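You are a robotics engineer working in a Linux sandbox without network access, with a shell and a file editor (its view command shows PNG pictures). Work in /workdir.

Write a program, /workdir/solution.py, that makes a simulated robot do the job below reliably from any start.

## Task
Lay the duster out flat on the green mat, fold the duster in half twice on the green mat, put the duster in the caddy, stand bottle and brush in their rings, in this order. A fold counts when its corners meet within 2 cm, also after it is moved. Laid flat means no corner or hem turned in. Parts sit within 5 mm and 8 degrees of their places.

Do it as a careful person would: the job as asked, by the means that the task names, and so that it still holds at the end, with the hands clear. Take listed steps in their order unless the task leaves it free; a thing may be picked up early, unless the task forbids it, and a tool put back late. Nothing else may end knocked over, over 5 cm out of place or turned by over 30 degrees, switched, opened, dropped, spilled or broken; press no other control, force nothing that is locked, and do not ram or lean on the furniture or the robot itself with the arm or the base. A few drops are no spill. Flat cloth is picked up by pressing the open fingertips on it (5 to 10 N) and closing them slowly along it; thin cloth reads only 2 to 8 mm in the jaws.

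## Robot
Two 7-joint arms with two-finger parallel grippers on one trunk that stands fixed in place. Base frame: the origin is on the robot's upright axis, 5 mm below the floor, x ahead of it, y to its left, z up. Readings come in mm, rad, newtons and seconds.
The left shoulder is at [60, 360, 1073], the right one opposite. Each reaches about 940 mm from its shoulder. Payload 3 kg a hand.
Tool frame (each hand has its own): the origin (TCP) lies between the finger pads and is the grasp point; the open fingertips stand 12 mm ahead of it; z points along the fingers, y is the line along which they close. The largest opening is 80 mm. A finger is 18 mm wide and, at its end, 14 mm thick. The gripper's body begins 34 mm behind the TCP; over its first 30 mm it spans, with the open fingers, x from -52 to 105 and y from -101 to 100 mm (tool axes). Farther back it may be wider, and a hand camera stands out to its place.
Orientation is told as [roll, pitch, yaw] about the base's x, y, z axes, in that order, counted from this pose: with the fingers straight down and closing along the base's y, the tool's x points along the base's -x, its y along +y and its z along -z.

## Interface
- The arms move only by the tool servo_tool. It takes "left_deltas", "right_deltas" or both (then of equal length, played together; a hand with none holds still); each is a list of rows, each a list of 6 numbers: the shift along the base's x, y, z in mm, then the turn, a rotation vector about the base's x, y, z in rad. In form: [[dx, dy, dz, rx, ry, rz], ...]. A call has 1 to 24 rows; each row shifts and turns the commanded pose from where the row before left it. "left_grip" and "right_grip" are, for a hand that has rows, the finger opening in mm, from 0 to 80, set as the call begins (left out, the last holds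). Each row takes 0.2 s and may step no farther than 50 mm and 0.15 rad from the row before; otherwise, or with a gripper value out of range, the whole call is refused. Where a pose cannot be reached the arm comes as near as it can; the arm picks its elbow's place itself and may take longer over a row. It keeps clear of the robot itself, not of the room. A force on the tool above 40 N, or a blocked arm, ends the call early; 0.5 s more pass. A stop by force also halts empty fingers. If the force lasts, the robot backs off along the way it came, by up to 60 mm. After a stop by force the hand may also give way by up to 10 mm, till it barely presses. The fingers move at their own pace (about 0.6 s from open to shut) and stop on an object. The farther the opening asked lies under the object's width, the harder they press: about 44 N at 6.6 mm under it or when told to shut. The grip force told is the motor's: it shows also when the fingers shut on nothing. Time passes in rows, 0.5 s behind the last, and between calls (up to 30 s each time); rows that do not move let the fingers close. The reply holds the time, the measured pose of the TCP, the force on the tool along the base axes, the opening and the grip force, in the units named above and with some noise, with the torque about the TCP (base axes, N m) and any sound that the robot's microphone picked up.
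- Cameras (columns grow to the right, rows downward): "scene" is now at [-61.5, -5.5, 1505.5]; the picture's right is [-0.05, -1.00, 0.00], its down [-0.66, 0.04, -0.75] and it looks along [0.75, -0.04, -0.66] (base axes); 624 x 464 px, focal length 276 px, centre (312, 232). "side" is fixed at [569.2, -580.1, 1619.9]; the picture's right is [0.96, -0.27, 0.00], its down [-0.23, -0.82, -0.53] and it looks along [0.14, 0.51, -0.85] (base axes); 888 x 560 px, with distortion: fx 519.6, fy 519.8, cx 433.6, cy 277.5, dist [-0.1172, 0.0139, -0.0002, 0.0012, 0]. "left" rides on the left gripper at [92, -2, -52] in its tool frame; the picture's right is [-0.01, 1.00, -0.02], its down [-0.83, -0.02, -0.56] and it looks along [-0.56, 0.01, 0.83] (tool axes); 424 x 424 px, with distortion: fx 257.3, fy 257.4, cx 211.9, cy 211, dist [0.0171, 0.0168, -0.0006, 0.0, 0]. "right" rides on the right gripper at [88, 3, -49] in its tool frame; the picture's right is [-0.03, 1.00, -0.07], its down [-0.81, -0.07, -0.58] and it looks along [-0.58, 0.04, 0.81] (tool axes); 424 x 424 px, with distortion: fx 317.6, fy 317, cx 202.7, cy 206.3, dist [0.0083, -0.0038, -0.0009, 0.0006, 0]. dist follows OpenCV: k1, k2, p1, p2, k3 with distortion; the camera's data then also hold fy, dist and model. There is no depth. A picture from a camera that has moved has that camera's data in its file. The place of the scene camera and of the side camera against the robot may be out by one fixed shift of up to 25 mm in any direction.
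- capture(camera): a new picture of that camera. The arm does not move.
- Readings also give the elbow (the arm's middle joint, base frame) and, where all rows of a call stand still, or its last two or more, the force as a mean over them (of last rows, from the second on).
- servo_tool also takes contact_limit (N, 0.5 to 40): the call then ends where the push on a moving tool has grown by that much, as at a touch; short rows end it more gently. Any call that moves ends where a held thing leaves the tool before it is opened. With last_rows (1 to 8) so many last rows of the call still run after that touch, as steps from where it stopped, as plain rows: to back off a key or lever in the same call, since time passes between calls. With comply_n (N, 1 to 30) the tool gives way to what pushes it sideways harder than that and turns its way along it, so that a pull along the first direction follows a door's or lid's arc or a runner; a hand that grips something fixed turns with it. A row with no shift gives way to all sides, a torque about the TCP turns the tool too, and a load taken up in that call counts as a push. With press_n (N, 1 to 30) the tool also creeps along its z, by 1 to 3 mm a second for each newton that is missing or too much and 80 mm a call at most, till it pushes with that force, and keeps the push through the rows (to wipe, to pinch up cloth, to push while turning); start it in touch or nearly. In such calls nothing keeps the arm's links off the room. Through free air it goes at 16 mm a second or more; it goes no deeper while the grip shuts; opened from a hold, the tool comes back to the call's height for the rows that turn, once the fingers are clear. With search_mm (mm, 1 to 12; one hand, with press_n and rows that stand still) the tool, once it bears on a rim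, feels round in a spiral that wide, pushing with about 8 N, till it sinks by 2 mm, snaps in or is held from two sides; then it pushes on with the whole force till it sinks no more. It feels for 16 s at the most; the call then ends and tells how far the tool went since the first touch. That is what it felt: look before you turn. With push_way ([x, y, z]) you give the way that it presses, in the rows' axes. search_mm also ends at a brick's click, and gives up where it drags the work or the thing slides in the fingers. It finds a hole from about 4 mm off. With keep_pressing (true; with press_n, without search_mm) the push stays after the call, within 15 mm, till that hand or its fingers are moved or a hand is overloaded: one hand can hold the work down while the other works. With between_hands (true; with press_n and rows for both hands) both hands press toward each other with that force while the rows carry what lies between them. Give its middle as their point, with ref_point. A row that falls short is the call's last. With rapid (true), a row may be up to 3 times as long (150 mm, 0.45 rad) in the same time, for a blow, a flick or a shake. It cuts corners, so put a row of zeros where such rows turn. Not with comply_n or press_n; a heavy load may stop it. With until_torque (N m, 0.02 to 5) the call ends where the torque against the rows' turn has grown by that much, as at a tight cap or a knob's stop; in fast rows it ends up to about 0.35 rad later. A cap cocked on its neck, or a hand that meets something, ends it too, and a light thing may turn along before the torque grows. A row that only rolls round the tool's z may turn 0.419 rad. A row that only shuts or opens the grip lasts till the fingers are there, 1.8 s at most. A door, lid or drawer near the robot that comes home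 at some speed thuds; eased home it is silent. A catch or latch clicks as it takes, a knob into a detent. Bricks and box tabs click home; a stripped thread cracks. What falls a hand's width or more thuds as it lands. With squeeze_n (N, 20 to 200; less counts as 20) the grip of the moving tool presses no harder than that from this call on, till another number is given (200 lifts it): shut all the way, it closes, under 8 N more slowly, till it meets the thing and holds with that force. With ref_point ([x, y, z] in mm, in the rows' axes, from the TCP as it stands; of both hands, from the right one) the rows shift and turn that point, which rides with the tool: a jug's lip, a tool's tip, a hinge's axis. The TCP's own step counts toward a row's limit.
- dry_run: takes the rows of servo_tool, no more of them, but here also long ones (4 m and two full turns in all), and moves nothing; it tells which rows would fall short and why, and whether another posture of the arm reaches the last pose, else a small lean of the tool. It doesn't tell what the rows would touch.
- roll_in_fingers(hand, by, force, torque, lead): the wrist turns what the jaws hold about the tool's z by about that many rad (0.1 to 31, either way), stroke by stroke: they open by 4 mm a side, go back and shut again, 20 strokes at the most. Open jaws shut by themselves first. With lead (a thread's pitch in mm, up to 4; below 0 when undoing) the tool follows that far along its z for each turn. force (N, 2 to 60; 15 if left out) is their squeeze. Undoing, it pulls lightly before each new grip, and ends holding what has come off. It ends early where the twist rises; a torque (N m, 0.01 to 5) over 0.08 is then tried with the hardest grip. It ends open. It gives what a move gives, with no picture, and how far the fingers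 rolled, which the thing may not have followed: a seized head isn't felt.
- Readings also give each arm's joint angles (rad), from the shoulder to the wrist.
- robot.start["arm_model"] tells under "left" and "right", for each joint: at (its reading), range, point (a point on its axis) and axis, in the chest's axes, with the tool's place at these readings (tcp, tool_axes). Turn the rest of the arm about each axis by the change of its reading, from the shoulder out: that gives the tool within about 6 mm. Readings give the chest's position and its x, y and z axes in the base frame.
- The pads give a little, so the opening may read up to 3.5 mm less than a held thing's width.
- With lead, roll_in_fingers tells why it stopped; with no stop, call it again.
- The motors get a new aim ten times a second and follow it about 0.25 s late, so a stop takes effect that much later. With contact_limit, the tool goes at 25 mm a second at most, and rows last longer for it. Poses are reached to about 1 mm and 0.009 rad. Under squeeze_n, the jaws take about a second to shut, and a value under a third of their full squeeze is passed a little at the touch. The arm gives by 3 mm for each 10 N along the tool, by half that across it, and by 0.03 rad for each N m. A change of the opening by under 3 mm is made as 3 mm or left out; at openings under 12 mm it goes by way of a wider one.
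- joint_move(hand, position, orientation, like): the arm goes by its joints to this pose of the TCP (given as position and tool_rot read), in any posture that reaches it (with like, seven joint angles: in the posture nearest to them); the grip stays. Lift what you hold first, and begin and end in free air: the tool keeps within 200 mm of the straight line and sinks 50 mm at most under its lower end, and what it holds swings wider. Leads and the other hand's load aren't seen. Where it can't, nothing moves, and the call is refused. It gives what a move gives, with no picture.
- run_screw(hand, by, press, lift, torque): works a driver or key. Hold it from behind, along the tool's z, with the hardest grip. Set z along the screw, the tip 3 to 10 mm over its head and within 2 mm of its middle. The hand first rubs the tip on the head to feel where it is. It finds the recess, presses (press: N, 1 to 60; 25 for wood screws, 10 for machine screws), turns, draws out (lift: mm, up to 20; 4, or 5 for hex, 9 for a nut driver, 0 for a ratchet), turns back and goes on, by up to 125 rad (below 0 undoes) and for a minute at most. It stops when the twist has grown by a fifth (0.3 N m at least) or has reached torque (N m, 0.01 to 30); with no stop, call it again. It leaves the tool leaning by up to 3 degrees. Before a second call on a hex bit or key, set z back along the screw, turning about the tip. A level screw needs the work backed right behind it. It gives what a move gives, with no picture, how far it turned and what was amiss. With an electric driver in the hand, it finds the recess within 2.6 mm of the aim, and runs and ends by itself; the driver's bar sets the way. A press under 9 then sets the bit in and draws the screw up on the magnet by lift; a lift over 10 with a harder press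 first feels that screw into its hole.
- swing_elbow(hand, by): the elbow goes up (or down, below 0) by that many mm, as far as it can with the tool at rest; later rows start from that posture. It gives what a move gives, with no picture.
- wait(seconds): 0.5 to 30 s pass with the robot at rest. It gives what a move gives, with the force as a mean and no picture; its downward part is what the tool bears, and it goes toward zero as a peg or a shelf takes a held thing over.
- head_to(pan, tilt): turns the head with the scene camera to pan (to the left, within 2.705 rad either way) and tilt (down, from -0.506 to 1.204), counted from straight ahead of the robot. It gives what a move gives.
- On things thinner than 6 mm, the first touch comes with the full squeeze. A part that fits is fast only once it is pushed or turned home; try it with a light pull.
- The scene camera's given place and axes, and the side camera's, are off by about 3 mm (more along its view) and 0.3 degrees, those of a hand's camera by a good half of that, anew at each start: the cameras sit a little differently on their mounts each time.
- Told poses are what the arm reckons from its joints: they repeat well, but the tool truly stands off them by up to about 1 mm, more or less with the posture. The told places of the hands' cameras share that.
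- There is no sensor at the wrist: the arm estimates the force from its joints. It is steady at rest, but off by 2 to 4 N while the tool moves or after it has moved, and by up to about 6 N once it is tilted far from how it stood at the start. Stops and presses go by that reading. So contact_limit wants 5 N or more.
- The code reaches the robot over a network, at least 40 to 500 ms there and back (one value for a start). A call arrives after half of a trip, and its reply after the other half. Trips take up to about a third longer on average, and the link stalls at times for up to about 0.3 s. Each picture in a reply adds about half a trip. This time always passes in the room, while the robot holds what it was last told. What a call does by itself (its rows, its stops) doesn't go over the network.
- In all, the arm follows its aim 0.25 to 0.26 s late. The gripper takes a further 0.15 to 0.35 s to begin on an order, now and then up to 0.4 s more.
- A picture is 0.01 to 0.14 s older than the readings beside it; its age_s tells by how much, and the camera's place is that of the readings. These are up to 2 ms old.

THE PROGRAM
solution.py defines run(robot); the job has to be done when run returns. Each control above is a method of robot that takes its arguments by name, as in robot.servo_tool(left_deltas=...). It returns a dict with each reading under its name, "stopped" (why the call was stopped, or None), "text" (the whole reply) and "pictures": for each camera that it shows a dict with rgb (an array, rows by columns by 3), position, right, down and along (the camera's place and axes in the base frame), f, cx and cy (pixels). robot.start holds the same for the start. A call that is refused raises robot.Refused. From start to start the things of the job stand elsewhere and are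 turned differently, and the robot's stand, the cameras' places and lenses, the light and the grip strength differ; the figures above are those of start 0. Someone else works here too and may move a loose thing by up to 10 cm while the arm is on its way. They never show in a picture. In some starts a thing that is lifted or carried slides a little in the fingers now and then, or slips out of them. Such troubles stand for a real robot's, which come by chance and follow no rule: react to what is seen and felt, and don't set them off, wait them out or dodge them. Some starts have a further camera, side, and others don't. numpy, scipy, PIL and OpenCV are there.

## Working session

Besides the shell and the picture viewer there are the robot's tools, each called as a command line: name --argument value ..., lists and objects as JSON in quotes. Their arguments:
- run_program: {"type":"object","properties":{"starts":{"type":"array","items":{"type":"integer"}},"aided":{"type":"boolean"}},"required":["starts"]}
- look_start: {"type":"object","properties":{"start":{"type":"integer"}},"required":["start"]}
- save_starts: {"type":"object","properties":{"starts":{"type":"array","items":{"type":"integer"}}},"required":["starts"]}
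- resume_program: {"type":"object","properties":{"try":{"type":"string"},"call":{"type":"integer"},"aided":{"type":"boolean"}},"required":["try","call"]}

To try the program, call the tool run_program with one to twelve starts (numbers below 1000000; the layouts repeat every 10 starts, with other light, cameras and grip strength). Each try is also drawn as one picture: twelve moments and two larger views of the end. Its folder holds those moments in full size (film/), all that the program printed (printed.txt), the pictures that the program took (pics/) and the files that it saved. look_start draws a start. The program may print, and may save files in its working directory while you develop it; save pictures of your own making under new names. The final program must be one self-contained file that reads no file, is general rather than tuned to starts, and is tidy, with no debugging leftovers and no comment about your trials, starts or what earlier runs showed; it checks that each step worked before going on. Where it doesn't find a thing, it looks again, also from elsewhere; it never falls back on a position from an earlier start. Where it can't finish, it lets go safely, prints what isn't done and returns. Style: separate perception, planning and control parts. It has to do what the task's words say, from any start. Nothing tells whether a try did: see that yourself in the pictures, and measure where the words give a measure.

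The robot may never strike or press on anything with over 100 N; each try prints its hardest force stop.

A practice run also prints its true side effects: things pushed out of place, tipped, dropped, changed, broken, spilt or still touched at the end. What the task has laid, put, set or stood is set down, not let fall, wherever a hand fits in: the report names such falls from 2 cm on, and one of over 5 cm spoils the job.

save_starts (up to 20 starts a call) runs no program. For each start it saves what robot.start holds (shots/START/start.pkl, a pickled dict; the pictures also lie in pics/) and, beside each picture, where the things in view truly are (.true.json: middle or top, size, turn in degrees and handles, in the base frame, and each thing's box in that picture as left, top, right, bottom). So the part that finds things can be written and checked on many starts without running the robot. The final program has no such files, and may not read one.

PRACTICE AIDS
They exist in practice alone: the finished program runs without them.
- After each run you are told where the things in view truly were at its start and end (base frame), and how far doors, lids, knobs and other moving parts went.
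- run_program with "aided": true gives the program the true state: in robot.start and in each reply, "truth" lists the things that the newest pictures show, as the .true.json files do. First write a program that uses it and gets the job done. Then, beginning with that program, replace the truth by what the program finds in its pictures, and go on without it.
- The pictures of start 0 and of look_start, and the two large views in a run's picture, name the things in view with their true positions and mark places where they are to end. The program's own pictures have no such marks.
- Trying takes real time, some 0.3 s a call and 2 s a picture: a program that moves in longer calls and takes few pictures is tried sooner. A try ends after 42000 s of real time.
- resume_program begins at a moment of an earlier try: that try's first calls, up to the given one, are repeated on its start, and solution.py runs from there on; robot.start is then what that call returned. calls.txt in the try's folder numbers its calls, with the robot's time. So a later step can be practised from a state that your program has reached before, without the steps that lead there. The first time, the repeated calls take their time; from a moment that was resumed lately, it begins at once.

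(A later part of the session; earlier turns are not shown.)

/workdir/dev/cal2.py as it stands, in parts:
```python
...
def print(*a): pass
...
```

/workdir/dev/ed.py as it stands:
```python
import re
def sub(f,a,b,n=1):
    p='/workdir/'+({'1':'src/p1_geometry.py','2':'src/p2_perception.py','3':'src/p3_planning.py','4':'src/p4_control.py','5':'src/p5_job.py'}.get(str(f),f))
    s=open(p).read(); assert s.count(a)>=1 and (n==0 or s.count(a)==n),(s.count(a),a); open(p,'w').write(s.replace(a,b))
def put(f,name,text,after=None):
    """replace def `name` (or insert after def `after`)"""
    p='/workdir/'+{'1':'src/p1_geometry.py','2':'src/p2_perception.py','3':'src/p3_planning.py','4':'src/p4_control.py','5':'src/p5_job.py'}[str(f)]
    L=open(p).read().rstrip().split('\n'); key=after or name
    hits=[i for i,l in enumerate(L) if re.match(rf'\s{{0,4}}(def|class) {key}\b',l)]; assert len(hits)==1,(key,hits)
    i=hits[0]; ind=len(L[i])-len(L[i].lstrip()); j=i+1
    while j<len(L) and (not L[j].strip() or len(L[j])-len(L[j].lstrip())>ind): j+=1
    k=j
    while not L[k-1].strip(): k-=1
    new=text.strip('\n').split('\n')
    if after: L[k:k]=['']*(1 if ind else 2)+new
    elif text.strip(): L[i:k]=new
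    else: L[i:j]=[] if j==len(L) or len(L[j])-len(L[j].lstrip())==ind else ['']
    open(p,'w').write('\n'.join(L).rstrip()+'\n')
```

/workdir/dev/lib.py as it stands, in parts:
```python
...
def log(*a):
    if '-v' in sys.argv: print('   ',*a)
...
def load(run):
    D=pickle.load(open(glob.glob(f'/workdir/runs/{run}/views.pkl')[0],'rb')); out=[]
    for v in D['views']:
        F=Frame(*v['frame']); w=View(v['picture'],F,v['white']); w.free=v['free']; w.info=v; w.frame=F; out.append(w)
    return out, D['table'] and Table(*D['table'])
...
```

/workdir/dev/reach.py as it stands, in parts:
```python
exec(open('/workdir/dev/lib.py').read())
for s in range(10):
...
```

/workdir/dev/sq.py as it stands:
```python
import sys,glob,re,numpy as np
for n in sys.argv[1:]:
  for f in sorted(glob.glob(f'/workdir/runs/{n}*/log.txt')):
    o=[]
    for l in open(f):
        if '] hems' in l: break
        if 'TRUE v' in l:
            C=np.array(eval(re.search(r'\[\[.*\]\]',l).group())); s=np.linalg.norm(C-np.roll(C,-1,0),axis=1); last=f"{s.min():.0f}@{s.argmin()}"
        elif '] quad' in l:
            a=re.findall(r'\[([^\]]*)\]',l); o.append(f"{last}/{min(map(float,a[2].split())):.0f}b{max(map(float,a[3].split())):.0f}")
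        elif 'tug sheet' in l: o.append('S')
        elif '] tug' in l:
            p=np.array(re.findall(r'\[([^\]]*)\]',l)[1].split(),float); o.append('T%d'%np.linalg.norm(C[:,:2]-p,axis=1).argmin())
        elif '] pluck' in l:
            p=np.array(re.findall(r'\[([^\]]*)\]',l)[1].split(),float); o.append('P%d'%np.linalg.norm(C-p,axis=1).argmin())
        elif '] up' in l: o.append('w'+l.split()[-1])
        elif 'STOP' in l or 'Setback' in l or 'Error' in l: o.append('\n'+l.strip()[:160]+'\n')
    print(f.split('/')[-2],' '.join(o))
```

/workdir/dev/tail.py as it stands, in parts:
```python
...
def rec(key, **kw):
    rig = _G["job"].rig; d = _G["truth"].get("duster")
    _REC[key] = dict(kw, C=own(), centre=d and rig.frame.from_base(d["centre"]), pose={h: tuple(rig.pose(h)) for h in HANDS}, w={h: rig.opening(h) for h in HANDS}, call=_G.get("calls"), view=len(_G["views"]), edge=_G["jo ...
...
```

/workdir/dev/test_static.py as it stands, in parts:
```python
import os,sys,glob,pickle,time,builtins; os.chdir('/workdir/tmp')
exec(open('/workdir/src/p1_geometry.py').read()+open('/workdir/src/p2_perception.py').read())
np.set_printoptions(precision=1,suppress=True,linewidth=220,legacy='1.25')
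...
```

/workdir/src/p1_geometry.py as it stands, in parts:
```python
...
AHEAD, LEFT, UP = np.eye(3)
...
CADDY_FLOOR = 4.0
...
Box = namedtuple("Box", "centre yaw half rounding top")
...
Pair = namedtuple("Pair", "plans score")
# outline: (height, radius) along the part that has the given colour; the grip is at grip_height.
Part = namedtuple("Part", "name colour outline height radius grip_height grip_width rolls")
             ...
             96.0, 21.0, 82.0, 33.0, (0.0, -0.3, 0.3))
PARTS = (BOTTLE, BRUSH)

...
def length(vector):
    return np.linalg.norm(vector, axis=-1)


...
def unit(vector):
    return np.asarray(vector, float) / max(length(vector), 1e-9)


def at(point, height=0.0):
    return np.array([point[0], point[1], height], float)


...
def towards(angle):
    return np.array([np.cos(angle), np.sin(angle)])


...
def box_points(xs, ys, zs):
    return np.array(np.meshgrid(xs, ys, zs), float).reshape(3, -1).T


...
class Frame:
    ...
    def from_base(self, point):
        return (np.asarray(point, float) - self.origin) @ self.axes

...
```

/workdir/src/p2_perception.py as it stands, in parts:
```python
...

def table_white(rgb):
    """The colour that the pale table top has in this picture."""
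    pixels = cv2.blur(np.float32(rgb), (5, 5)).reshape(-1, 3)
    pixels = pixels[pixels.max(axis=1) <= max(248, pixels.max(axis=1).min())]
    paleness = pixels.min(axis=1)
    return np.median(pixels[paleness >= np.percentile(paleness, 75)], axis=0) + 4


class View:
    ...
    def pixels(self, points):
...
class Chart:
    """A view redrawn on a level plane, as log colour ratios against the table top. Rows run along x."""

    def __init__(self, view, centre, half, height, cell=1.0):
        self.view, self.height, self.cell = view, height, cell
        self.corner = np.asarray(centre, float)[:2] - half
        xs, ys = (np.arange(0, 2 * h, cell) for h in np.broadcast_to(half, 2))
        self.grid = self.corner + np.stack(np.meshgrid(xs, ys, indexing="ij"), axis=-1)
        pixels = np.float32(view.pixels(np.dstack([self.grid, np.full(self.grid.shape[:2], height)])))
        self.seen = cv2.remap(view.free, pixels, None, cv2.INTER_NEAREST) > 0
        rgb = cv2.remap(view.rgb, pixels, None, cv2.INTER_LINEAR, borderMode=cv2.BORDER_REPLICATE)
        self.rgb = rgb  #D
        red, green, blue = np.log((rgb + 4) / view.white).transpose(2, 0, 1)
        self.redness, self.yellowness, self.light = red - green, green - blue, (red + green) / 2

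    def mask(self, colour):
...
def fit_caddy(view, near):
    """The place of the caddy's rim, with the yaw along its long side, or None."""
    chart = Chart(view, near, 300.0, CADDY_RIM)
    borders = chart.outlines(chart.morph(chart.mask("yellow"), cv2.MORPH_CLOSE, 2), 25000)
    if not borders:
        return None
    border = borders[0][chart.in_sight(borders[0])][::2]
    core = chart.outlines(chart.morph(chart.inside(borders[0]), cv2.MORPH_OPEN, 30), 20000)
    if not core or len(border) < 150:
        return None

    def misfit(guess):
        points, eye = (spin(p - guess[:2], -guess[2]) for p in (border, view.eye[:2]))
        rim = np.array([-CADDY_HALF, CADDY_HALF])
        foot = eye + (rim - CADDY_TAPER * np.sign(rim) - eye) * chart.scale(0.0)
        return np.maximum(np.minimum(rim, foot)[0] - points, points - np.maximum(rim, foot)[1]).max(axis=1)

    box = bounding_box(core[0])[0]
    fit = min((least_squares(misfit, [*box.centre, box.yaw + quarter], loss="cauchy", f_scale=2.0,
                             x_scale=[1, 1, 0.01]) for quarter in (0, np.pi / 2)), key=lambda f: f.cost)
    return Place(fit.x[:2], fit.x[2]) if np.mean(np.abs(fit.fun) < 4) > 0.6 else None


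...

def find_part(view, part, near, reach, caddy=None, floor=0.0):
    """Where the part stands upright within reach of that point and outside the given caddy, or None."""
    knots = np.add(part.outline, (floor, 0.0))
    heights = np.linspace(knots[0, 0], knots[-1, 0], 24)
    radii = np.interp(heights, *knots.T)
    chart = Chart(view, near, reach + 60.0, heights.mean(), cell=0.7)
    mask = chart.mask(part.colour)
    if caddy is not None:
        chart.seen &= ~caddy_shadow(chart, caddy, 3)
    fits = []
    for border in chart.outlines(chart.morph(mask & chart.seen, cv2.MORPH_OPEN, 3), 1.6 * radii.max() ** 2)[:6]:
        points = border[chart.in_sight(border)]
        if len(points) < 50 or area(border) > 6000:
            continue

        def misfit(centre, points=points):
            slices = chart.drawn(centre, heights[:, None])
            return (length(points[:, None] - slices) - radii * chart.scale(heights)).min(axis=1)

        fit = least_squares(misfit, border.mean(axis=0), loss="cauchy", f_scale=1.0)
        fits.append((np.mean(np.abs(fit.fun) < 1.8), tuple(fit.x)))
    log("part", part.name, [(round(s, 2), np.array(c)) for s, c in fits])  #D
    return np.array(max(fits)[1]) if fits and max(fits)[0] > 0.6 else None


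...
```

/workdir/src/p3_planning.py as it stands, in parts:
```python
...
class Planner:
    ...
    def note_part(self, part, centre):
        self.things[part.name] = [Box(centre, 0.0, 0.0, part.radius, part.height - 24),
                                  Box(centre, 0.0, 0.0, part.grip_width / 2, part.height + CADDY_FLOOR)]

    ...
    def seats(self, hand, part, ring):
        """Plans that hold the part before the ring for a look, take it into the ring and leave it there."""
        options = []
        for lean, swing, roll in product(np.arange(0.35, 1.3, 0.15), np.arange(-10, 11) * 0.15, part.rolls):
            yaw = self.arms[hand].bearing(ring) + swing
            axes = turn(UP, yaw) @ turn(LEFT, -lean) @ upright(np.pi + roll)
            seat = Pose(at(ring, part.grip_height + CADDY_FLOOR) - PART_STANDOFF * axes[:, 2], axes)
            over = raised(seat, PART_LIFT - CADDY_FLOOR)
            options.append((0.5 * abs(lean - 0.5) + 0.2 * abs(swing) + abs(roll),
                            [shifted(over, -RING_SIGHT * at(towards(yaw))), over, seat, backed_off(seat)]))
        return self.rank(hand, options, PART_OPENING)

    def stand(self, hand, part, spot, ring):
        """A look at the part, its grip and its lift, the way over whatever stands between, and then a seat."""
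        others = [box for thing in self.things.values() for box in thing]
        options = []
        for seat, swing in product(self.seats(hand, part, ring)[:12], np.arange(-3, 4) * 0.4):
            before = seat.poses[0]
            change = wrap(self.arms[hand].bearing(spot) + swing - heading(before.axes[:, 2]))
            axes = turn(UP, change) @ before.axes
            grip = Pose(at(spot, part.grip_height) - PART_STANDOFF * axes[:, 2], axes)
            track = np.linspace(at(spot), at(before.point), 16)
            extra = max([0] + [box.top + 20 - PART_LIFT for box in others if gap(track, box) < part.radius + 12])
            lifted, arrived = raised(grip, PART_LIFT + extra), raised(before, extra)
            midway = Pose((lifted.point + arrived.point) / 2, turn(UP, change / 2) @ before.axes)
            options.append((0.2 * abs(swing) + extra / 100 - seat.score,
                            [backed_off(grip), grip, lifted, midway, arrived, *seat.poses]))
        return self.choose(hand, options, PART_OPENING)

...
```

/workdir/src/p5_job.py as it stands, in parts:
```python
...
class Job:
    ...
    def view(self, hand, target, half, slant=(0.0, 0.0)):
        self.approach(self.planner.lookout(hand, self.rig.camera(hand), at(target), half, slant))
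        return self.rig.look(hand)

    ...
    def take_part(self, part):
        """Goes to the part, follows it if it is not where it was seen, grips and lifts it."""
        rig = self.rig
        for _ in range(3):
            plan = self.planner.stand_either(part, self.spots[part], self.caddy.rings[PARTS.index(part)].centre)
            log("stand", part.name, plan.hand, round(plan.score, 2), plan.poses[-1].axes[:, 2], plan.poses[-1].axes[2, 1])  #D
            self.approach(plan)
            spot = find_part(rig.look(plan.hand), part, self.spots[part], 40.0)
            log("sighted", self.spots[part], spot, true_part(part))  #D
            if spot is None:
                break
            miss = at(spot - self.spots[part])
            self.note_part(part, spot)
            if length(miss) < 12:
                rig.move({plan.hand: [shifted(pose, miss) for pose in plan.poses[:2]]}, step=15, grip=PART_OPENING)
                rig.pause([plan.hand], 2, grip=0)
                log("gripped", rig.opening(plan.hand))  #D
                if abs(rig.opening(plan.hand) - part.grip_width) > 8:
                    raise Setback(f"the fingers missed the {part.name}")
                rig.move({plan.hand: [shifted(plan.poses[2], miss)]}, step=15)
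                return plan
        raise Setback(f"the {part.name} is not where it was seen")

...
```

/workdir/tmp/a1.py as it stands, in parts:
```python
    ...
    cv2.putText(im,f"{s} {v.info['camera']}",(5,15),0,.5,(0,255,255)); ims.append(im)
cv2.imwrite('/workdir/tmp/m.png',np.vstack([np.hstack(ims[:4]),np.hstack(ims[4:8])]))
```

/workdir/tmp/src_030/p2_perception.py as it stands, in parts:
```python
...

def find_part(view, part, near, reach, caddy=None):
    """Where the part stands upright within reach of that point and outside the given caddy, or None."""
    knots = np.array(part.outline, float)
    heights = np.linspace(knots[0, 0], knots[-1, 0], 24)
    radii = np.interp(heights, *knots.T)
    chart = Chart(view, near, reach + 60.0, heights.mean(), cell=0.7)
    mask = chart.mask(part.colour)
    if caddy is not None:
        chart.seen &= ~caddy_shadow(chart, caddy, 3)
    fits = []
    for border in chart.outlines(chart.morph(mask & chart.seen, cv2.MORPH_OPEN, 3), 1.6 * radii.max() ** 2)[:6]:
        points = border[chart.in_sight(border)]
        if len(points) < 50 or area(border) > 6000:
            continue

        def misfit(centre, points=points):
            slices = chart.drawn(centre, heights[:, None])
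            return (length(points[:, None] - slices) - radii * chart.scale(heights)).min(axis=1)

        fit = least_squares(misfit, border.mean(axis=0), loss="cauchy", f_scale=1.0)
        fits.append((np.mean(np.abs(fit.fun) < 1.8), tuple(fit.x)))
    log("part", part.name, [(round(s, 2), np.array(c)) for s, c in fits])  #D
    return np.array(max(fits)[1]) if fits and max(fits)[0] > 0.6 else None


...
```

```bash
cd /workdir; python dev/sq.py 042; python dev/rs.py 042; grep -E "DROPPED|SETB|FAIL|STOP|Error|Trace" runs/042*/log.txt | cut -c10-16,38-190
```

```text
042_start80 T2 244@2/302b33 T0 262@2/299b22 T3 307@2/316b9 S 299@2/315b9 299@2/314b10 305@3/313b16
042_start81 T2 282@0/272b4 T3 246@2/268b18 T2 288@1/302b19 T0 288@3/286b5 T3 305@2/304b6 T2 310@0/308b10 S 308@2/310b6 308@2/309b8 305@3/305b8
042_start82 T2 239@3/284b21 T3 306@0/313b18 S 285@0/302b19 T0 302@2/309b17 T3 309@0/316b11 S 304@0/317b4 304@0/317b4 306@0/297b13
042_start83 T2 206@0/239b13 T3 292@0/291b30 T3 308@1/306b12 T0 306@0/311b9 T1 313@0/311b7 T2 304@1/311b12 T1 313@2/312b10 T2 309@1/314b9 309@1/314b10 313@0/315b32
042_start84 T2 249@3/294b23 T3 297@2/307b20 T3 298@2/306b19 T3 302@2/310b8 S 280@2/302b8 T3 292@2/305b7 T3 307@0/316b8 S 293@2/306b7 293@2/305b7 305@0/316b12
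042_start85 T2 137@0/193b26 T3 245@0/307b29 T0 248@0/300b25 T0 249@0/302b26 T1 259@3/303b31 T2 268@3/304b19 T3 285@3/310b17 P0 w4.3 222@3/239b16 T0 263@0/250b26 T3 298@0/306b8 S 269@0/277b9 T1 301@2/303b8 301@2/302b8 305@0/305b6
042_start86 T2 204@0/227b14 T3 293@0/289b14 T0 307@2/306b7 T3 308@1/305b9 T1 311@0/310b7 S 282@2/293b7 T3 312@0/312b5 S 292@2/301b6 T0 305@2/308b9 305@2/308b9 309@0/296b19
042_start87 T2 208@0/234b18 T3 304@1/309b14 T3 305@1/306b10 T1 304@0/310b6 S 304@1/315b2 304@1/314b2 311@0/319b55
042_start88 T2 190@0/230b16 T3 306@2/293b15 T1 299@0/303b9 T3 303@2/306b9 T3 305@2/300b12 T1 311@0/305b5 T0 312@1/311b7 S 308@1/309b5 308@1/309b7 307@0/306b6
042_start89 T2 241@2/298b25 T0 291@2/303b10 T3 305@2/316b14 S 298@0/311b8 298@0/311b8 303@0/301b14
fold1
80 r z28 d1.9 s+0.4 hem-27 miss -4,-0 l10 t-x 16 gap -13,-6,+21 | l z28 d1.5 s+0.0 hem-23 miss -6,-2 l11 t-x 30 gap +4,-14,+11
81 r z28 d1.9 s-0.2 hem-29 miss -2,+9 l14 t-x 25 gap +8,-5,+7 | l z28 d1.9 s-0.0 hem-23 miss +4,-1 l6 t-x 20 gap -0,-6,+6
82 r z28 d1.9 s-0.2 hem-24 miss -0,+15 l5 t-x 21 gap +1,-2,+21 | l z28 d1.5 s+0.0 hem-23 miss -3,+5 l11 t-x 29 gap +3,-5,+11
83 r z29 d1.9 s+0.2 hem-25 miss -9,-3 l14 t-x 25 gap +0,-7,+8 | l z45 d1.3 s-0.2 hem-24 miss -6,-3 l18 t-x 45 gap +3,-9,+9
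84 r z28 d1.9 s-0.2 hem-23 miss +3,+21 l1 t-x 17 gap -9,-7,+20 | l z28 d1.3 s+0.0 hem-22 miss +1,+12 l11 t-x 25 gap +2,-9,+9
85 r z28 d1.9 s+0.4 hem-28 miss -5,-5 l12 t-x 24 gap -0,-5,+6 | l z28 d1.3 s+0.0 hem-25 miss -8,-8 l14 t-x 26 gap +3,-9,+7
86 r z28 d1.9 s-0.2 hem-29 miss -11,+3 l20 t-x 26 gap +7,-12,+7 | l z29 d1.5 s+0.0 hem-26 miss -10,-2 l17 t-x 42 gap +13,-14,+9
87 r z28 d1.9 s+0.4 hem-25 miss +0,+3 l6 t-x 21 gap +4,-8,+10 | l z28 d1.7 s+0.0 hem-22 miss -2,-2 l7 t-x 24 gap +0,-8,+10
88 r z28 d1.9 s-0.2 hem-27 miss -10,-5 l20 t-x 27 gap +4,-7,+6 | l z27 d1.7 s+0.0 hem-22 miss +1,-12 l9 t-x 27 gap +5,-3,+7
89 r z28 d1.9 s-0.2 hem-24 miss -11,+7 l19 t-x 23 gap -1,-6,+23 | l z27 d1.3 s-0.0 hem-22 miss -12,-7 l19 t-x 26 gap +8,-12,+5
mean [ 0.2 -6.6 12.9  4.1 -8.9  8.4] sd [6.3 2.5 6.9 3.7 3.5 2. ]
fold2
80 r z42 d1.7 s-0.2 w5.6 err-3 yaw-0.01 miss -6,-3 held +24,+47,-0 +13,+48,+19 t-x +37,+50 | +9,-14 +7,-4 +9,-3 =17/21
81 r z47 d1.7 s-0.2 w4.7 err+0 yaw-0.02 miss +19,-13 held +25,+47,-17 +15,+56,-14 t-x +31,+46 | +4,+8 +12,-10 +1,-3 =19/22
82 r z41 d1.9 s-0.2 w5.1 err-3 yaw+0.00 miss +1,+1 held +15,+59,-2 -8,+53,+15 t-x +26,+62 | +4,+1 +3,+4 -3,+2 =7/20
83 r z42 d1.9 s-0.2 w5.1 err-1 yaw-0.03 miss -8,+4 held +21,+57,-3 -15,+52,+23 t-x +29,+61 | +8,-1 +3,+12 +4,+8 =13/21
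84 r z43 d1.9 s-0.2 w5.3 err-1 yaw-0.02 miss -2,+5 held +12,+58,-5 -11,+55,+16 t-x +21,+59 | +8,-7 +1,+2 +1,+1 =12/20
85 r z42 d1.9 s-0.4 w5.0 err+2 yaw-0.03 miss +4,+1 held +12,+56,-11 -16,+52,+11 t-x +19,+57 | +5,-0 +3,+4 +2,+1 =5/19
86 r z43 d1.9 s-0.2 w5.1 err-1 yaw-0.03 miss +4,-7 held +23,+57,-16 -11,+45,+20 t-x +28,+62 | +12,+7 +18,+5 +19,-8 =21/25
87 r z43 d1.9 s-0.2 w5.1 err-0 yaw-0.04 miss -1,-4 held +14,+57,-6 -12,+55,+15 t-x +22,+58 | +8,+3 +8,+1 +7,-1 =9/20
88 r z43 d1.7 s-0.2 w5.0 err-1 yaw-0.03 miss +1,-6 held +14,+60,-1 -14,+52,+9 t-x +27,+58 | +8,+5 +8,+1 +8,-7 =12/21
89 r z42 d1.9 s-0.2 w5.3 err-0 yaw+0.02 miss -9,+11 held +17,+56,+5 -14,+40,+28 t-x +32,+59 | +9,-1 +5,+8 +6,+2 =10/21
mean [ 7.6  0.1  6.8  2.3  5.3 -0.8] sd [2.3 6.3 4.9 5.7 5.8 4.4]
stow
80 l z43 d1.3 s+0.0 w9.8 edge +10,-11 +7,+1 +8,+3 =15/24 | bay +10,-17 +4,-7 +3,-4 =19/21 off -7,+6 +0.00
81 l z42 d1.3 s-0.0 w9.1 edge +4,+10 +12,-6 -2,+1 =18/26 | bay -1,+3 -0,-19 -11,-13 =22/24 off +0,+1 +0.01
82 l z43 d1.3 s+0.0 w9.3 edge +4,+6 +3,+8 -6,+9 =10/28 | bay +2,+0 -0,+2 -13,+6 =16/23 off -8,+7 -0.03
83 r z43 d1.3 s+0.2 w9.5 edge +9,+1 +4,+14 +1,+13 =15/25 | bay +8,-6 -2,+3 -6,-4 =14/19 off -3,-1 -0.00
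84 l z43 d1.3 s+0.0 w9.8 edge +9,-3 +2,+7 +1,+10 =16/30 | bay +6,-14 -1,+0 -6,+1 =19/21 off -4,+5 -0.02
85 l z42 d1.3 s-0.0 w9.7 edge +6,-0 +2,+8 -3,+7 =11/24 | bay +3,-2 -4,-1 -10,-3 =12/22 off -1,+6 -0.05
86 l z44 d1.3 s-0.0 w8.7 edge +12,+7 +15,+7 +17,-4 =17/23 | bay +10,+8 +10,+5 +10,-8 =16/21 off -2,+3 +0.03
87 l z42 d1.3 s+0.0 w9.8 edge +9,+3 +9,+3 +5,+5 =9/21 | bay +8,-0 +3,-2 +1,-3 =8/20 off -4,+1 +0.00
88 l z43 d1.3 s+0.0 w9.4 edge +9,+6 +10,+5 +6,+1 =11/25 | bay +5,-5 +3,-12 -2,-20 =20/28 off +3,-3 -0.05
89 l z43 d1.3 s-0.0 w9.5 edge +13,+2 +8,+13 +9,+7 =15/30 | bay +9,-8 +1,+0 -1,-5 =13/23 off -3,+1 -0.03
mean [ 5.9 -4.2  1.3 -3.3 -3.6 -5.4] sd [3.7 7.2 3.8 7.  6.5 6.7]
change [-1.7 -4.2 -5.5 -5.6 -8.9 -4.6] sd [1.9 2.8 3.1 3.7 2.  5.1]
start80   STOP servo_tool stopped in row 5 (left hand): the held thing left the tool; the commanded pose is now the measured one
start80 SETBACK a move was cut short (stopped in row 5 (left hand): the held thing left the tool; the commanded pose is now the measured one)
start80 DROPPED bottle [ 61.2 511.3] [ 58.3 511.3  69.9] 0 36
start80 DROPPED brush [-42.3 365. ] [  2.6 311.2  43.9] 87 42
start81 DROPPED bottle [ 68.8 399.5] [-20.  367.2  32.7] 100 40
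start81 DROPPED brush [119.1 308.1] [118.5 251.6  38.7] 73 46
start82 DROPPED bottle [  8.2 378. ] [ 21.8 407.4  57.8] 77 41
start82 DROPPED brush [ 27.7 278.8] [-24.  304.8  42.8] 74 47
start83 DROPPED bottle [ 16.2 399. ] [ 15.  399.6 106.1] 0 42
start83 DROPPED brush [-24.2 430.4] [-78.9 392.2  37.1] 68 48
start84 DROPPED bottle [ 29.5 382.3] [263.1 600.8  24. ] 90 41
start84 DROPPED brush [-19.1 400. ] [-23.8 405.5  83. ] 0 47
start85 DROPPED bottle [ 72.7 382.4] [-31.7 364.8  39. ] 95 47
start85 DROPPED brush [ 12.4 391.5] [-26.1 449.7  20. ] 91 53
start86 DROPPED bottle [  5.9 396.1] [ 20.5 666.5  24.5] 90 42
start86 DROPPED brush [-35.3 370.2] [-25.5 367.5  71.5] 2 48
start87 DROPPED bottle [ 18.6 358.3] [-96.  329.9  44.1] 91 37
start87 DROPPED brush [-29.5 334.5] [-40.8 379.7  45.1] 88 43
start88 DROPPED bottle [ 62.2 392.5] [ 77.3 286.7  38.4] 95 41
start88 SETBACK no hand has a clear way
start88 DROPPED brush [-13.1 468.5] [-69.3 466.5  47.4] 0 46
start89 DROPPED bottle [ 58.6 448. ] [ 58.2 446.7  70.8] 0 38
start89 DROPPED brush [-19.8 434.5] [ -3.1 552.7  20.8] 91 44
```

```bash
cd /workdir && python dev/rs.py 037 -q; cat > tmp/t.py <<'E'
exec(open('/workdir/dev/lib.py').read())
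rows=[]
for part in ('bottle','brush'):
  ims=[]
  for s in range(80,90):
    V,T=load(f'042_start{s}'); R=pickle.load(open(f'/workdir/runs/042_start{s}/rec.pkl','rb')); n=R['drop_'+part]['view']
    im=V[n-3].picture['rgb'][25:325,60:360,::-1].copy(); cv2.putText(im,str(s),(4,16),0,.5,(0,0,0),2); ims.append(im)
  rows+= [np.hstack(ims[:5]),np.hstack(ims[5:])]
cv2.imwrite('/workdir/tmp/m.png',np.vstack(rows))
E
python tmp/t.py
```

```text
fold1
60 -
mean [-1.9 -3.3 16.6 -1.8 -4.2  7.2] sd [5.1 2.3 4.4 4.1 3.7 1.5]
fold2
60 -
mean [ 4.2 -1.6  7.5 -4.6 -1.1 -1. ] sd [2.7 5.2 5.  3.8 5.6 2.8]
stow
60 -
mean [  1.6  -5.9   1.5 -10.6 -10.3  -7. ] sd [4.3 5.8 5.5 6.2 6.1 4.1]
change [-2.6 -4.3 -6.  -6.  -9.2 -5.9] sd [2.4 2.7 4.1 4.1 4.9 2.9]
```

View /workdir/tmp/m.png

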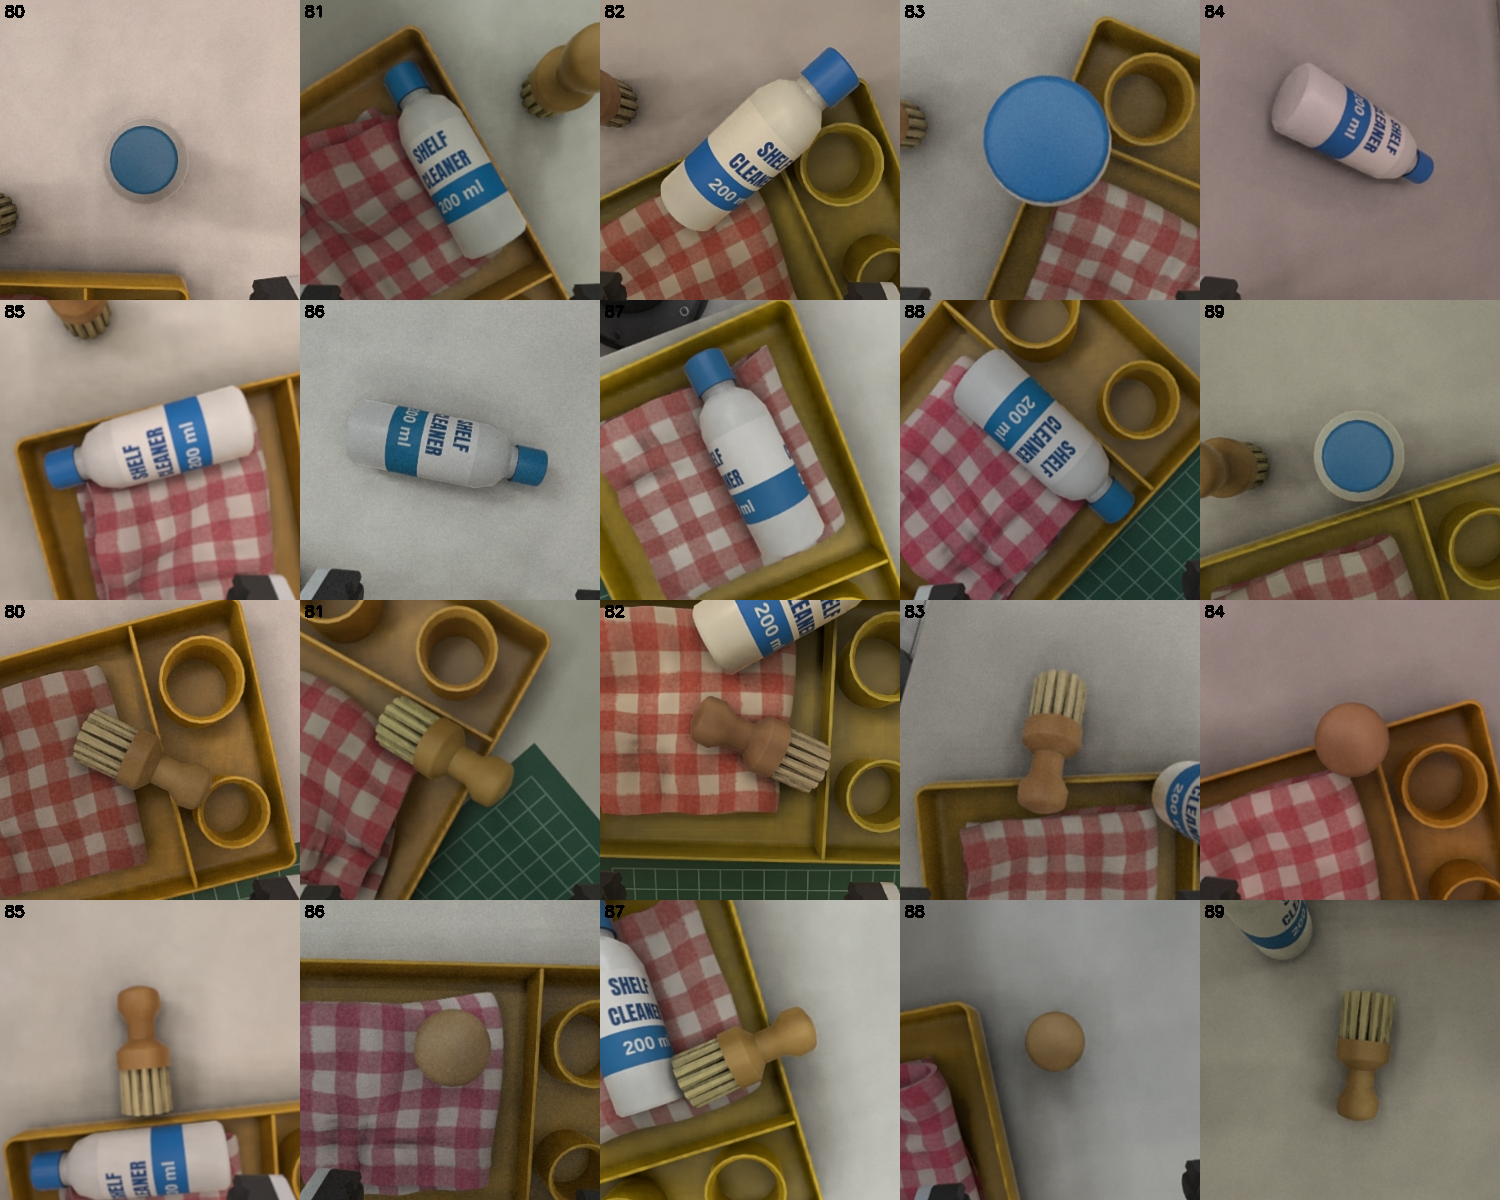

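```bash
cd /workdir && cat > tmp/t.py <<'E'
exec(open('/workdir/dev/lib.py').read())
def chan(v):
    r,g,b=np.log((v.rgb+4)/v.white).transpose(2,0,1); return np.dstack([r-g,g-b]),(r+g)/2
A=[];B=[];C=[]
for s in (80,81,82,83,84,86,87,89):
    V,T=load(f'042_start{s}'); R=pickle.load(open(f'/workdir/runs/042_start{s}/rec.pkl','rb')); n=R['drop_brush']['view']
    v=V[n-5]; c=v.frame.from_base(v.info['truth']['round shelf brush']['centre']); px=np.int32(v.pixels(c+(0,0,37)+box_points(np.arange(-9,10),np.arange(-9,10),[0])))
    t=chan(v)[0][px[:,1],px[:,0]]; tint=np.median(t,0); print(s,tint,t.std(0))
    v=V[n-2]; ch,L=chan(v); ch=cv2.GaussianBlur(ch,(0,0),1.0)
    ang=np.arctan2(ch[...,0],ch[...,1])-np.arctan2(*tint); sat=np.log((length(ch)+.05)/(length(tint)+.05))
    E=np.exp(-(ang/0.17)**2-((sat-0.08)/0.25)**2)
    hp=L-cv2.medianBlur(np.float32(L),5); tex=cv2.GaussianBlur(np.abs(hp),(0,0),3)
    cr=lambda a:cv2.resize(a[40:300,80:340],(190,190))
    A.append(cr(v.picture['rgb'][...,::-1])); B.append(cr(np.uint8(np.dstack([E*255]*3)))); C.append(cr(np.uint8(np.dstack([(tex*2500).clip(0,255)]*3))))
cv2.imwrite('/workdir/tmp/m.png',np.vstack([np.hstack(x) for x in (A,B,C)]))
E
python tmp/t.py
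```

```text
80 [0.17 0.38] [0.02 0.04]
81 [0.21 0.45] [0.02 0.05]
82 [0.21 0.26] [0.01 0.02]
83 [0.27 0.35] [0.02 0.04]
84 [0.24 0.26] [0.02 0.02]
86 [0.18 0.25] [0.02 0.03]
87 [0.22 0.47] [0.02 0.05]
89 [0.18 0.37] [0.02 0.03]
```

View /workdir/tmp/m.png

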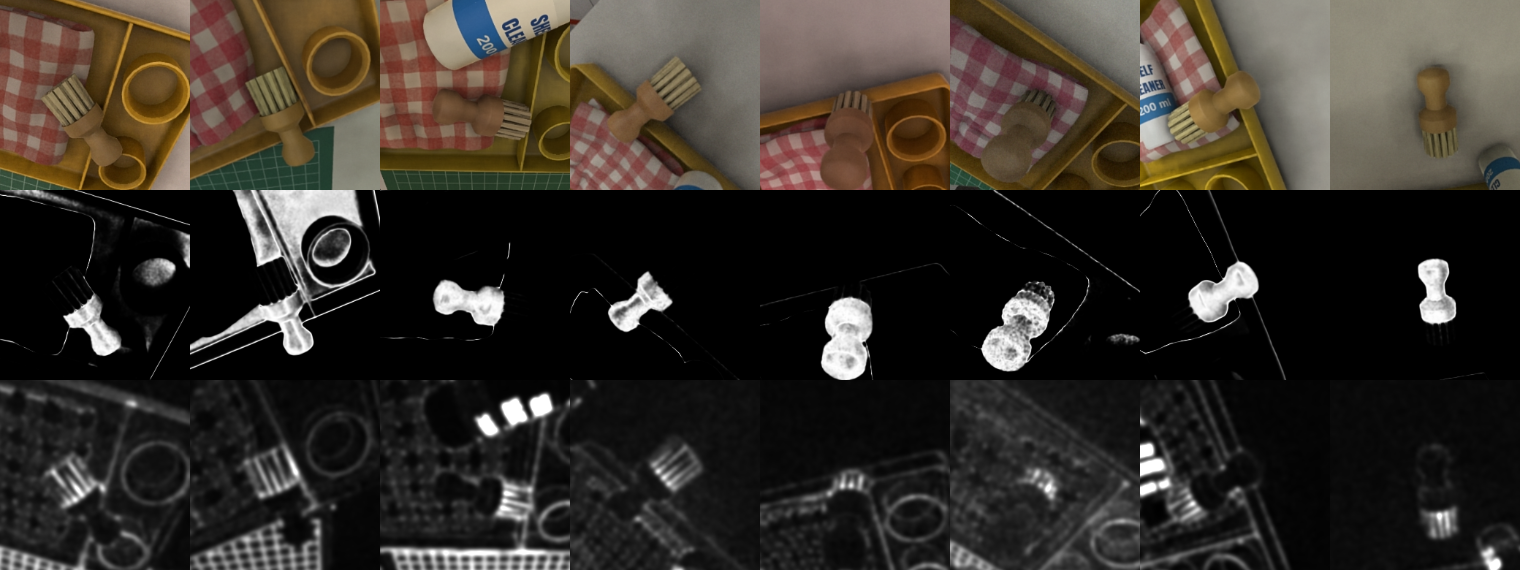

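```bash
cd /workdir && cat > tmp/e.py <<'E'
exec(open('/workdir/dev/ed.py').read())
s=open('/workdir/src/p1_geometry.py').read()
a=s.index('# outline: (height'); b=s.index('PARTS = (')
s=s[:a]+'''Stance = namedtuple("Stance", "foot axis")
# A round part: its profile as (height, radius), the spans of height that have its colour or are finely streaked,
# and the (height, width) at which it can be gripped, its head first.
Part = namedtuple("Part", "name colour profile coloured streaked grips rolls")

BOTTLE = Part("bottle", "blue",
              ((0, 0), (0, 24.5), (98, 24.5), (108, 20), (116, 11), (119, 11), (120, 12.3), (142, 13.5), (142, 0)),
              ((120, 142), (27, 47)), (), ((132.0, 27.0), (82.0, 49.0)), (0.0,))
BRUSH = Part("brush", "wood",
             ((0, 0), (0, 20), (30, 21), (46, 21), (54, 11), (68, 11), (78, 16.5), (89, 16), (95, 9), (96, 0)),
             ((30, 95),), ((1, 29),), ((82.0, 33.0),), (0.0, -0.3, 0.3))
'''+s[b:]
open('/workdir/src/p1_geometry.py','w').write(s)
put(1,'resampled','''
def resampled(line, spacing):
    """Evenly spaced points along a line of straight pieces."""
    run = np.r_[0, np.cumsum(length(np.diff(line, axis=0)))]
    return np.stack([np.interp(np.arange(0, run[-1], spacing), run, part) for part in np.transpose(line)], axis=1)
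''',after='box_points')
sub(1,'''    return np.asarray(vector, float) / max(length(vector), 1e-9)''','''    return vector / np.maximum(length(vector), 1e-9)[..., None]''')
sub(2,'''    if not borders:
        return None
    ring = np.vstack([borders[0][::3], borders[0][:1]])
    run = np.r_[0, np.cumsum(length(np.diff(ring, axis=0)))]
    return np.stack([np.interp(np.arange(0, run[-1]), run, part) for part in ring.T], axis=1)
''','''    return resampled(np.vstack([borders[0][::3], borders[0][:1]]), 1.0) if borders else None
''')
put(2,'colours','''
def colours(rgb, white):
    """Redness, yellowness and light, as log ratios against the table top."""
    red, green, blue = np.log((rgb + 4) / white).transpose(2, 0, 1)
    return red - green, green - blue, (red + green) / 2
''',after='table_white')
sub(2,'''        red, green, blue = np.log((rgb + 4) / view.white).transpose(2, 0, 1)
        self.redness, self.yellowness, self.light = red - green, green - blue, (red + green) / 2
''','''        self.redness, self.yellowness, self.light = colours(rgb, view.white)
''')
sub(2,"A view redrawn on a level plane, as log colour ratios against the table top. Rows","A view redrawn on a level plane. Rows")
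sub(2,'''def find_part(view, part, near, reach, caddy=None, floor=0.0):
    """Where the part stands upright within reach of that point and outside the given caddy, or None."""
    knots = np.add(part.outline, (floor, 0.0))
    heights = np.linspace(knots[0, 0], knots[-1, 0], 24)
    radii = np.interp(heights, *knots.T)
''','''def find_part(view, part, near, reach, caddy=None):
    """Where the part stands on the table within reach of that point and outside the given caddy, or None."""
    heights = np.linspace(*part.coloured[0], 24) - 0.01
    radii = np.interp(heights, *np.transpose(part.profile))
''')
put(2,'x','''
def part_tint(view, part, spot):
    """The colour of the standing part's head, as yellowness + i redness."""
    chart = Chart(view, spot, 8.0, part.grips[0][0])
    return complex(np.median(chart.yellowness), np.median(chart.redness))


class Likeness:
    """Tells how well a view bears out that a part of that tint has its head at a point and lies along an axis."""

    def __init__(self, view, part, tint):
        redness, yellowness, light = map(np.float32, colours(view.rgb, view.white))
        change = np.log((cv2.blur(yellowness, (3, 3)) + 1j * cv2.blur(redness, (3, 3)) + 1e-6) / tint) - 0.08
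        alike = np.exp(-((change.real / 0.3) ** 2 + (change.imag / 0.18) ** 2) / (1 if part.streaked else 4))
        grain = cv2.GaussianBlur(np.abs(light - cv2.medianBlur(light, 5)) * (redness > -0.12), (0, 0), 2.5)
        streaks = (grain / (0.025 + 1.5 * np.median(grain)) - 1).clip(-1, 1)
        self.view = view
        self.cues = np.float32(np.dstack([(3 * alike - 1).clip(-1, 1), streaks]) * view.free[..., None])
        rim = resampled(part.profile, 5.0)
        (heights, radii), (rises, flares) = ((rim[1:] + rim[:-1]) / 2).T, np.diff(rim, axis=0).T
        spokes = towards((np.arange(12) + 0.5) * np.pi / 6).T
        self.skin = np.array([[at(r * spoke, h - part.grips[0][0]) for spoke in spokes] for h, r in zip(heights, radii)])
        self.normals = np.array([[unit(at(dh * spoke, -dr)) for spoke in spokes] for dh, dr in zip(rises, flares)])
        self.areas = 5.0 * radii * np.pi / 6
        self.coloured, self.streaked = (sum((low <= heights) & (heights <= high + 1) for low, high in spans)
                                        for spans in (part.coloured, part.streaked))

    def read(self, points):
        pixels = np.float32(self.view.pixels(points))
        return cv2.remap(self.cues, pixels.reshape(len(pixels), -1, 2), None, cv2.INTER_LINEAR).reshape(pixels.shape)

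    def __call__(self, heads, axes):
        """For each head and axis: the area that agrees less that which does not, and the coloured area in view."""
        sight = unit(self.view.eye - heads)
        aside = unit(np.cross(axes, sight))
        frames = np.stack([np.cross(aside, axes), aside, axes], axis=1)[:, None]
        skin, normals = heads[:, None, None] + self.skin @ frames, self.normals @ frames
        shown = np.einsum("nijk,nk->nij", normals, sight).clip(0) * self.areas[:, None]
        tinted, streaks = np.einsum("nijc,nij->cni", self.read(skin), shown)
        beside = self.read((skin + 6 * normals)[:, :, [2, 9]])[..., 0].clip(0).sum(axis=(1, 2))
        shown = shown.sum(axis=2)
        agreed = np.where(self.coloured, tinted, 0.7 * self.streaked * streaks - 0.25 * (tinted + shown))
        return agreed.sum(axis=1) - 15 * beside, (shown * self.coloured).sum(axis=1)


def find_stance(views, part, tint, near, reach):
    """How the part stands or lies within reach of that point, on whatever it may be, or None."""
    judges, dice = [Likeness(view, part, tint) for view in views], np.random.default_rng(0)
    steps = np.arange(-reach, reach, 7.0)
    grid = (at(near) + box_points(steps, steps, np.arange(12.0, 190.0, 7.0))).reshape(len(steps), -1, 3)
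    tinted = np.array([judge.read(grid)[..., 0] for judge in judges])
    heads = grid[(tinted.sum(axis=0) > 1.2) & (tinted.min(axis=0) > -0.1)]
    if not len(heads):
        return None
    heads, axes = dice.choice(heads, (16, 500)), unit(dice.normal(size=(16, 500, 3)) + 0.4 * UP)
    for spread in 0.8 ** np.arange(14):
        agreed, coloured = np.sum([[judge(*tries) for tries in zip(heads, axes)] for judge in judges], axis=0).swapaxes(0, 1)
        leaders = np.argsort(-agreed.max(axis=1))[:3 + int(13 * spread)]
        best = leaders, agreed[leaders].argmax(axis=1)
        head, axis, share = heads[best][0], axes[best][0], (agreed / coloured)[best][0]
        jitter = spread * dice.normal(size=(2, len(leaders), 80, 3)) * np.linspace(0, 1, 80)[:, None] ** 0.3
        heads, axes = heads[best][:, None] + 8 * jitter[0], unit(axes[best][:, None] + 0.25 * jitter[1])
    log("stance", part.name, head, axis, round(share, 2))  #D
    return Stance(head - part.grips[0][0] * axis, axis) if share > 0.5 else None
''',after='find_part')
sub(3,'''        self.things[part.name] = [Box(centre, 0.0, 0.0, part.radius, part.height - 24),
                                  Box(centre, 0.0, 0.0, part.grip_width / 2, part.height + CADDY_FLOOR)]''','''        height, radius = np.max(part.profile, axis=0)
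        self.things[part.name] = [Box(centre, 0.0, 0.0, radius, height - 24),
                                  Box(centre, 0.0, 0.0, part.grips[0][1] / 2, height + CADDY_FLOOR)]''')
sub(3,"part.grip_height","part.grips[0][0]",0)
sub(3,"part.radius + 12","38")
sub(5,"part.grip_width","part.grips[0][1]")
E
python tmp/e.py; cat > dev/st.py <<'E'
exec(open('/workdir/dev/lib.py').read())
NAME={'bottle':'shelf cleaner bottle','brush':'round shelf brush'}
def log(*a): global last; last=a
def draw(v,part,st,size=150):
    im=v.picture['rgb'][...,::-1].copy(); c=np.array([212,180])
    if st:
        w=unit(np.cross(st.axis,v.eye-st.foot)); P=np.array([st.foot+h*st.axis+k*r*w for k in(1,-1) for h,r in part.profile[::k]])
        cv2.polylines(im,[np.int32(v.pixels(P))],True,(0,255,0),1); c=np.int32(v.pixels(P.mean(0))).clip(110,314)
    return cv2.resize(im[c[1]-110:c[1]+110,c[0]-110:c[0]+110],(size,size),interpolation=cv2.INTER_AREA)
if __name__=='__main__':
  rows=[]
  for part in PARTS:
    ims=[]
    for s in range(80,90):
        V,T=load(f'042_start{s}'); R=pickle.load(open(f'/workdir/runs/042_start{s}/rec.pkl','rb')); n=R['drop_'+part.name]['view']
        tr=lambda v:(v.frame.from_base(v.info['truth'][NAME[part.name]]['centre']),v.info['truth'][NAME[part.name]]['tilt'])
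        tint=part_tint(V[n-5],part,tr(V[n-5])[0][:2]); c,tilt=tr(V[n-1]); o=[]
        for views in (V[n-3:n],V[n-2:n],[V[n-4],V[n-1]]):
            t=time.time(); st=find_stance(views,part,tint,c[:2]+30,250); t=time.time()-t
            o.append(f"{last[-1]:.2f} "+('None' if st is None else f"{(st.foot+st.axis*part.profile[-1][0]/2-c).round().astype(int).tolist()} {np.degrees(np.arccos(st.axis[2]))-tilt:+.0f}"))
            if len(views)==3: ims.append(draw(V[n-2],part,st))
        print(s,part.name,' | '.join(o),f'{t:.1f}s')
    rows.append(np.hstack(ims))
  cv2.imwrite('/workdir/tmp/m.png',np.vstack(rows))
E
python dev/st.py
```

```text
80 bottle 0.38 None | 0.43 None | 0.44 None 1.5s
81 bottle 0.68 [-2, -3, 2] +1 | 0.69 [-2, -2, 1] +0 | 0.58 [-2, -3, 3] +1 1.3s
82 bottle 0.59 [3, 5, -2] +1 | 0.59 [3, 4, -1] +1 | 0.69 [3, 8, -7] -2 1.2s
83 bottle 0.24 None | 0.46 None | 0.42 None 1.4s
84 bottle 0.59 [3, -2, 0] -0 | 0.62 [3, -3, -1] +0 | 0.62 None 0.1s
85 bottle 0.53 [-3, 0, -5] +1 | 0.49 None | 0.38 None 1.5s
86 bottle 0.73 [-1, 1, -3] -1 | 0.74 [-1, 2, -2] -2 | 0.74 None 0.1s
87 bottle 0.66 [-2, -2, -1] +2 | 0.59 [-3, -2, -2] +1 | 0.47 None 1.6s
88 bottle 0.59 [-1, 1, 0] +1 | 0.54 [-1, 1, 0] +1 | 0.52 [-1, 0, 1] -2 1.5s
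89 bottle 0.43 None | 0.48 None | 0.46 None 1.5s
80 brush 0.74 [1, 0, -1] -4 | 0.72 [3, 0, -2] -7 | 0.97 [1, 2, -4] -0 0.9s
81 brush 0.74 [1, 0, 1] +0 | 0.75 [1, -1, 1] +3 | 0.94 [0, 0, -1] +8 1.1s
82 brush 0.84 [-2, 2, -5] +1 | 0.84 [-2, 5, -2] -0 | 1.00 [1, 7, -8] +0 0.9s
83 brush 0.83 [1, -1, -3] +2 | 0.82 [0, -1, -3] +3 | 0.88 [-1, -2, -4] +3 0.8s
84 brush 0.67 [0, 0, -1] +2 | 0.67 [-2, -2, 0] +3 | 0.55 [-1, 0, -2] +5 0.8s
85 brush 0.68 [-2, 2, -3] +4 | 0.68 [-3, 0, -3] +2 | 0.79 [-2, 9, -17] -2 1.0s
86 brush 0.52 [-1, 0, -2] +1 | 0.54 [-1, -8, -10] +9 | 0.53 [0, 1, -22] -0 1.0s
87 brush 0.90 [-1, 0, -2] +1 | 0.85 [-3, -3, -4] -5 | 0.95 [-4, 10, -23] -10 0.9s
88 brush 0.83 [-1, -1, 1] +0 | 0.85 [-1, -1, 2] +1 | 0.71 [0, 0, -1] +2 0.8s
89 brush 0.90 [2, 3, -1] -0 | 0.92 [2, 3, 0] +1 | 1.00 [2, 13, -20] -10 1.0s
```

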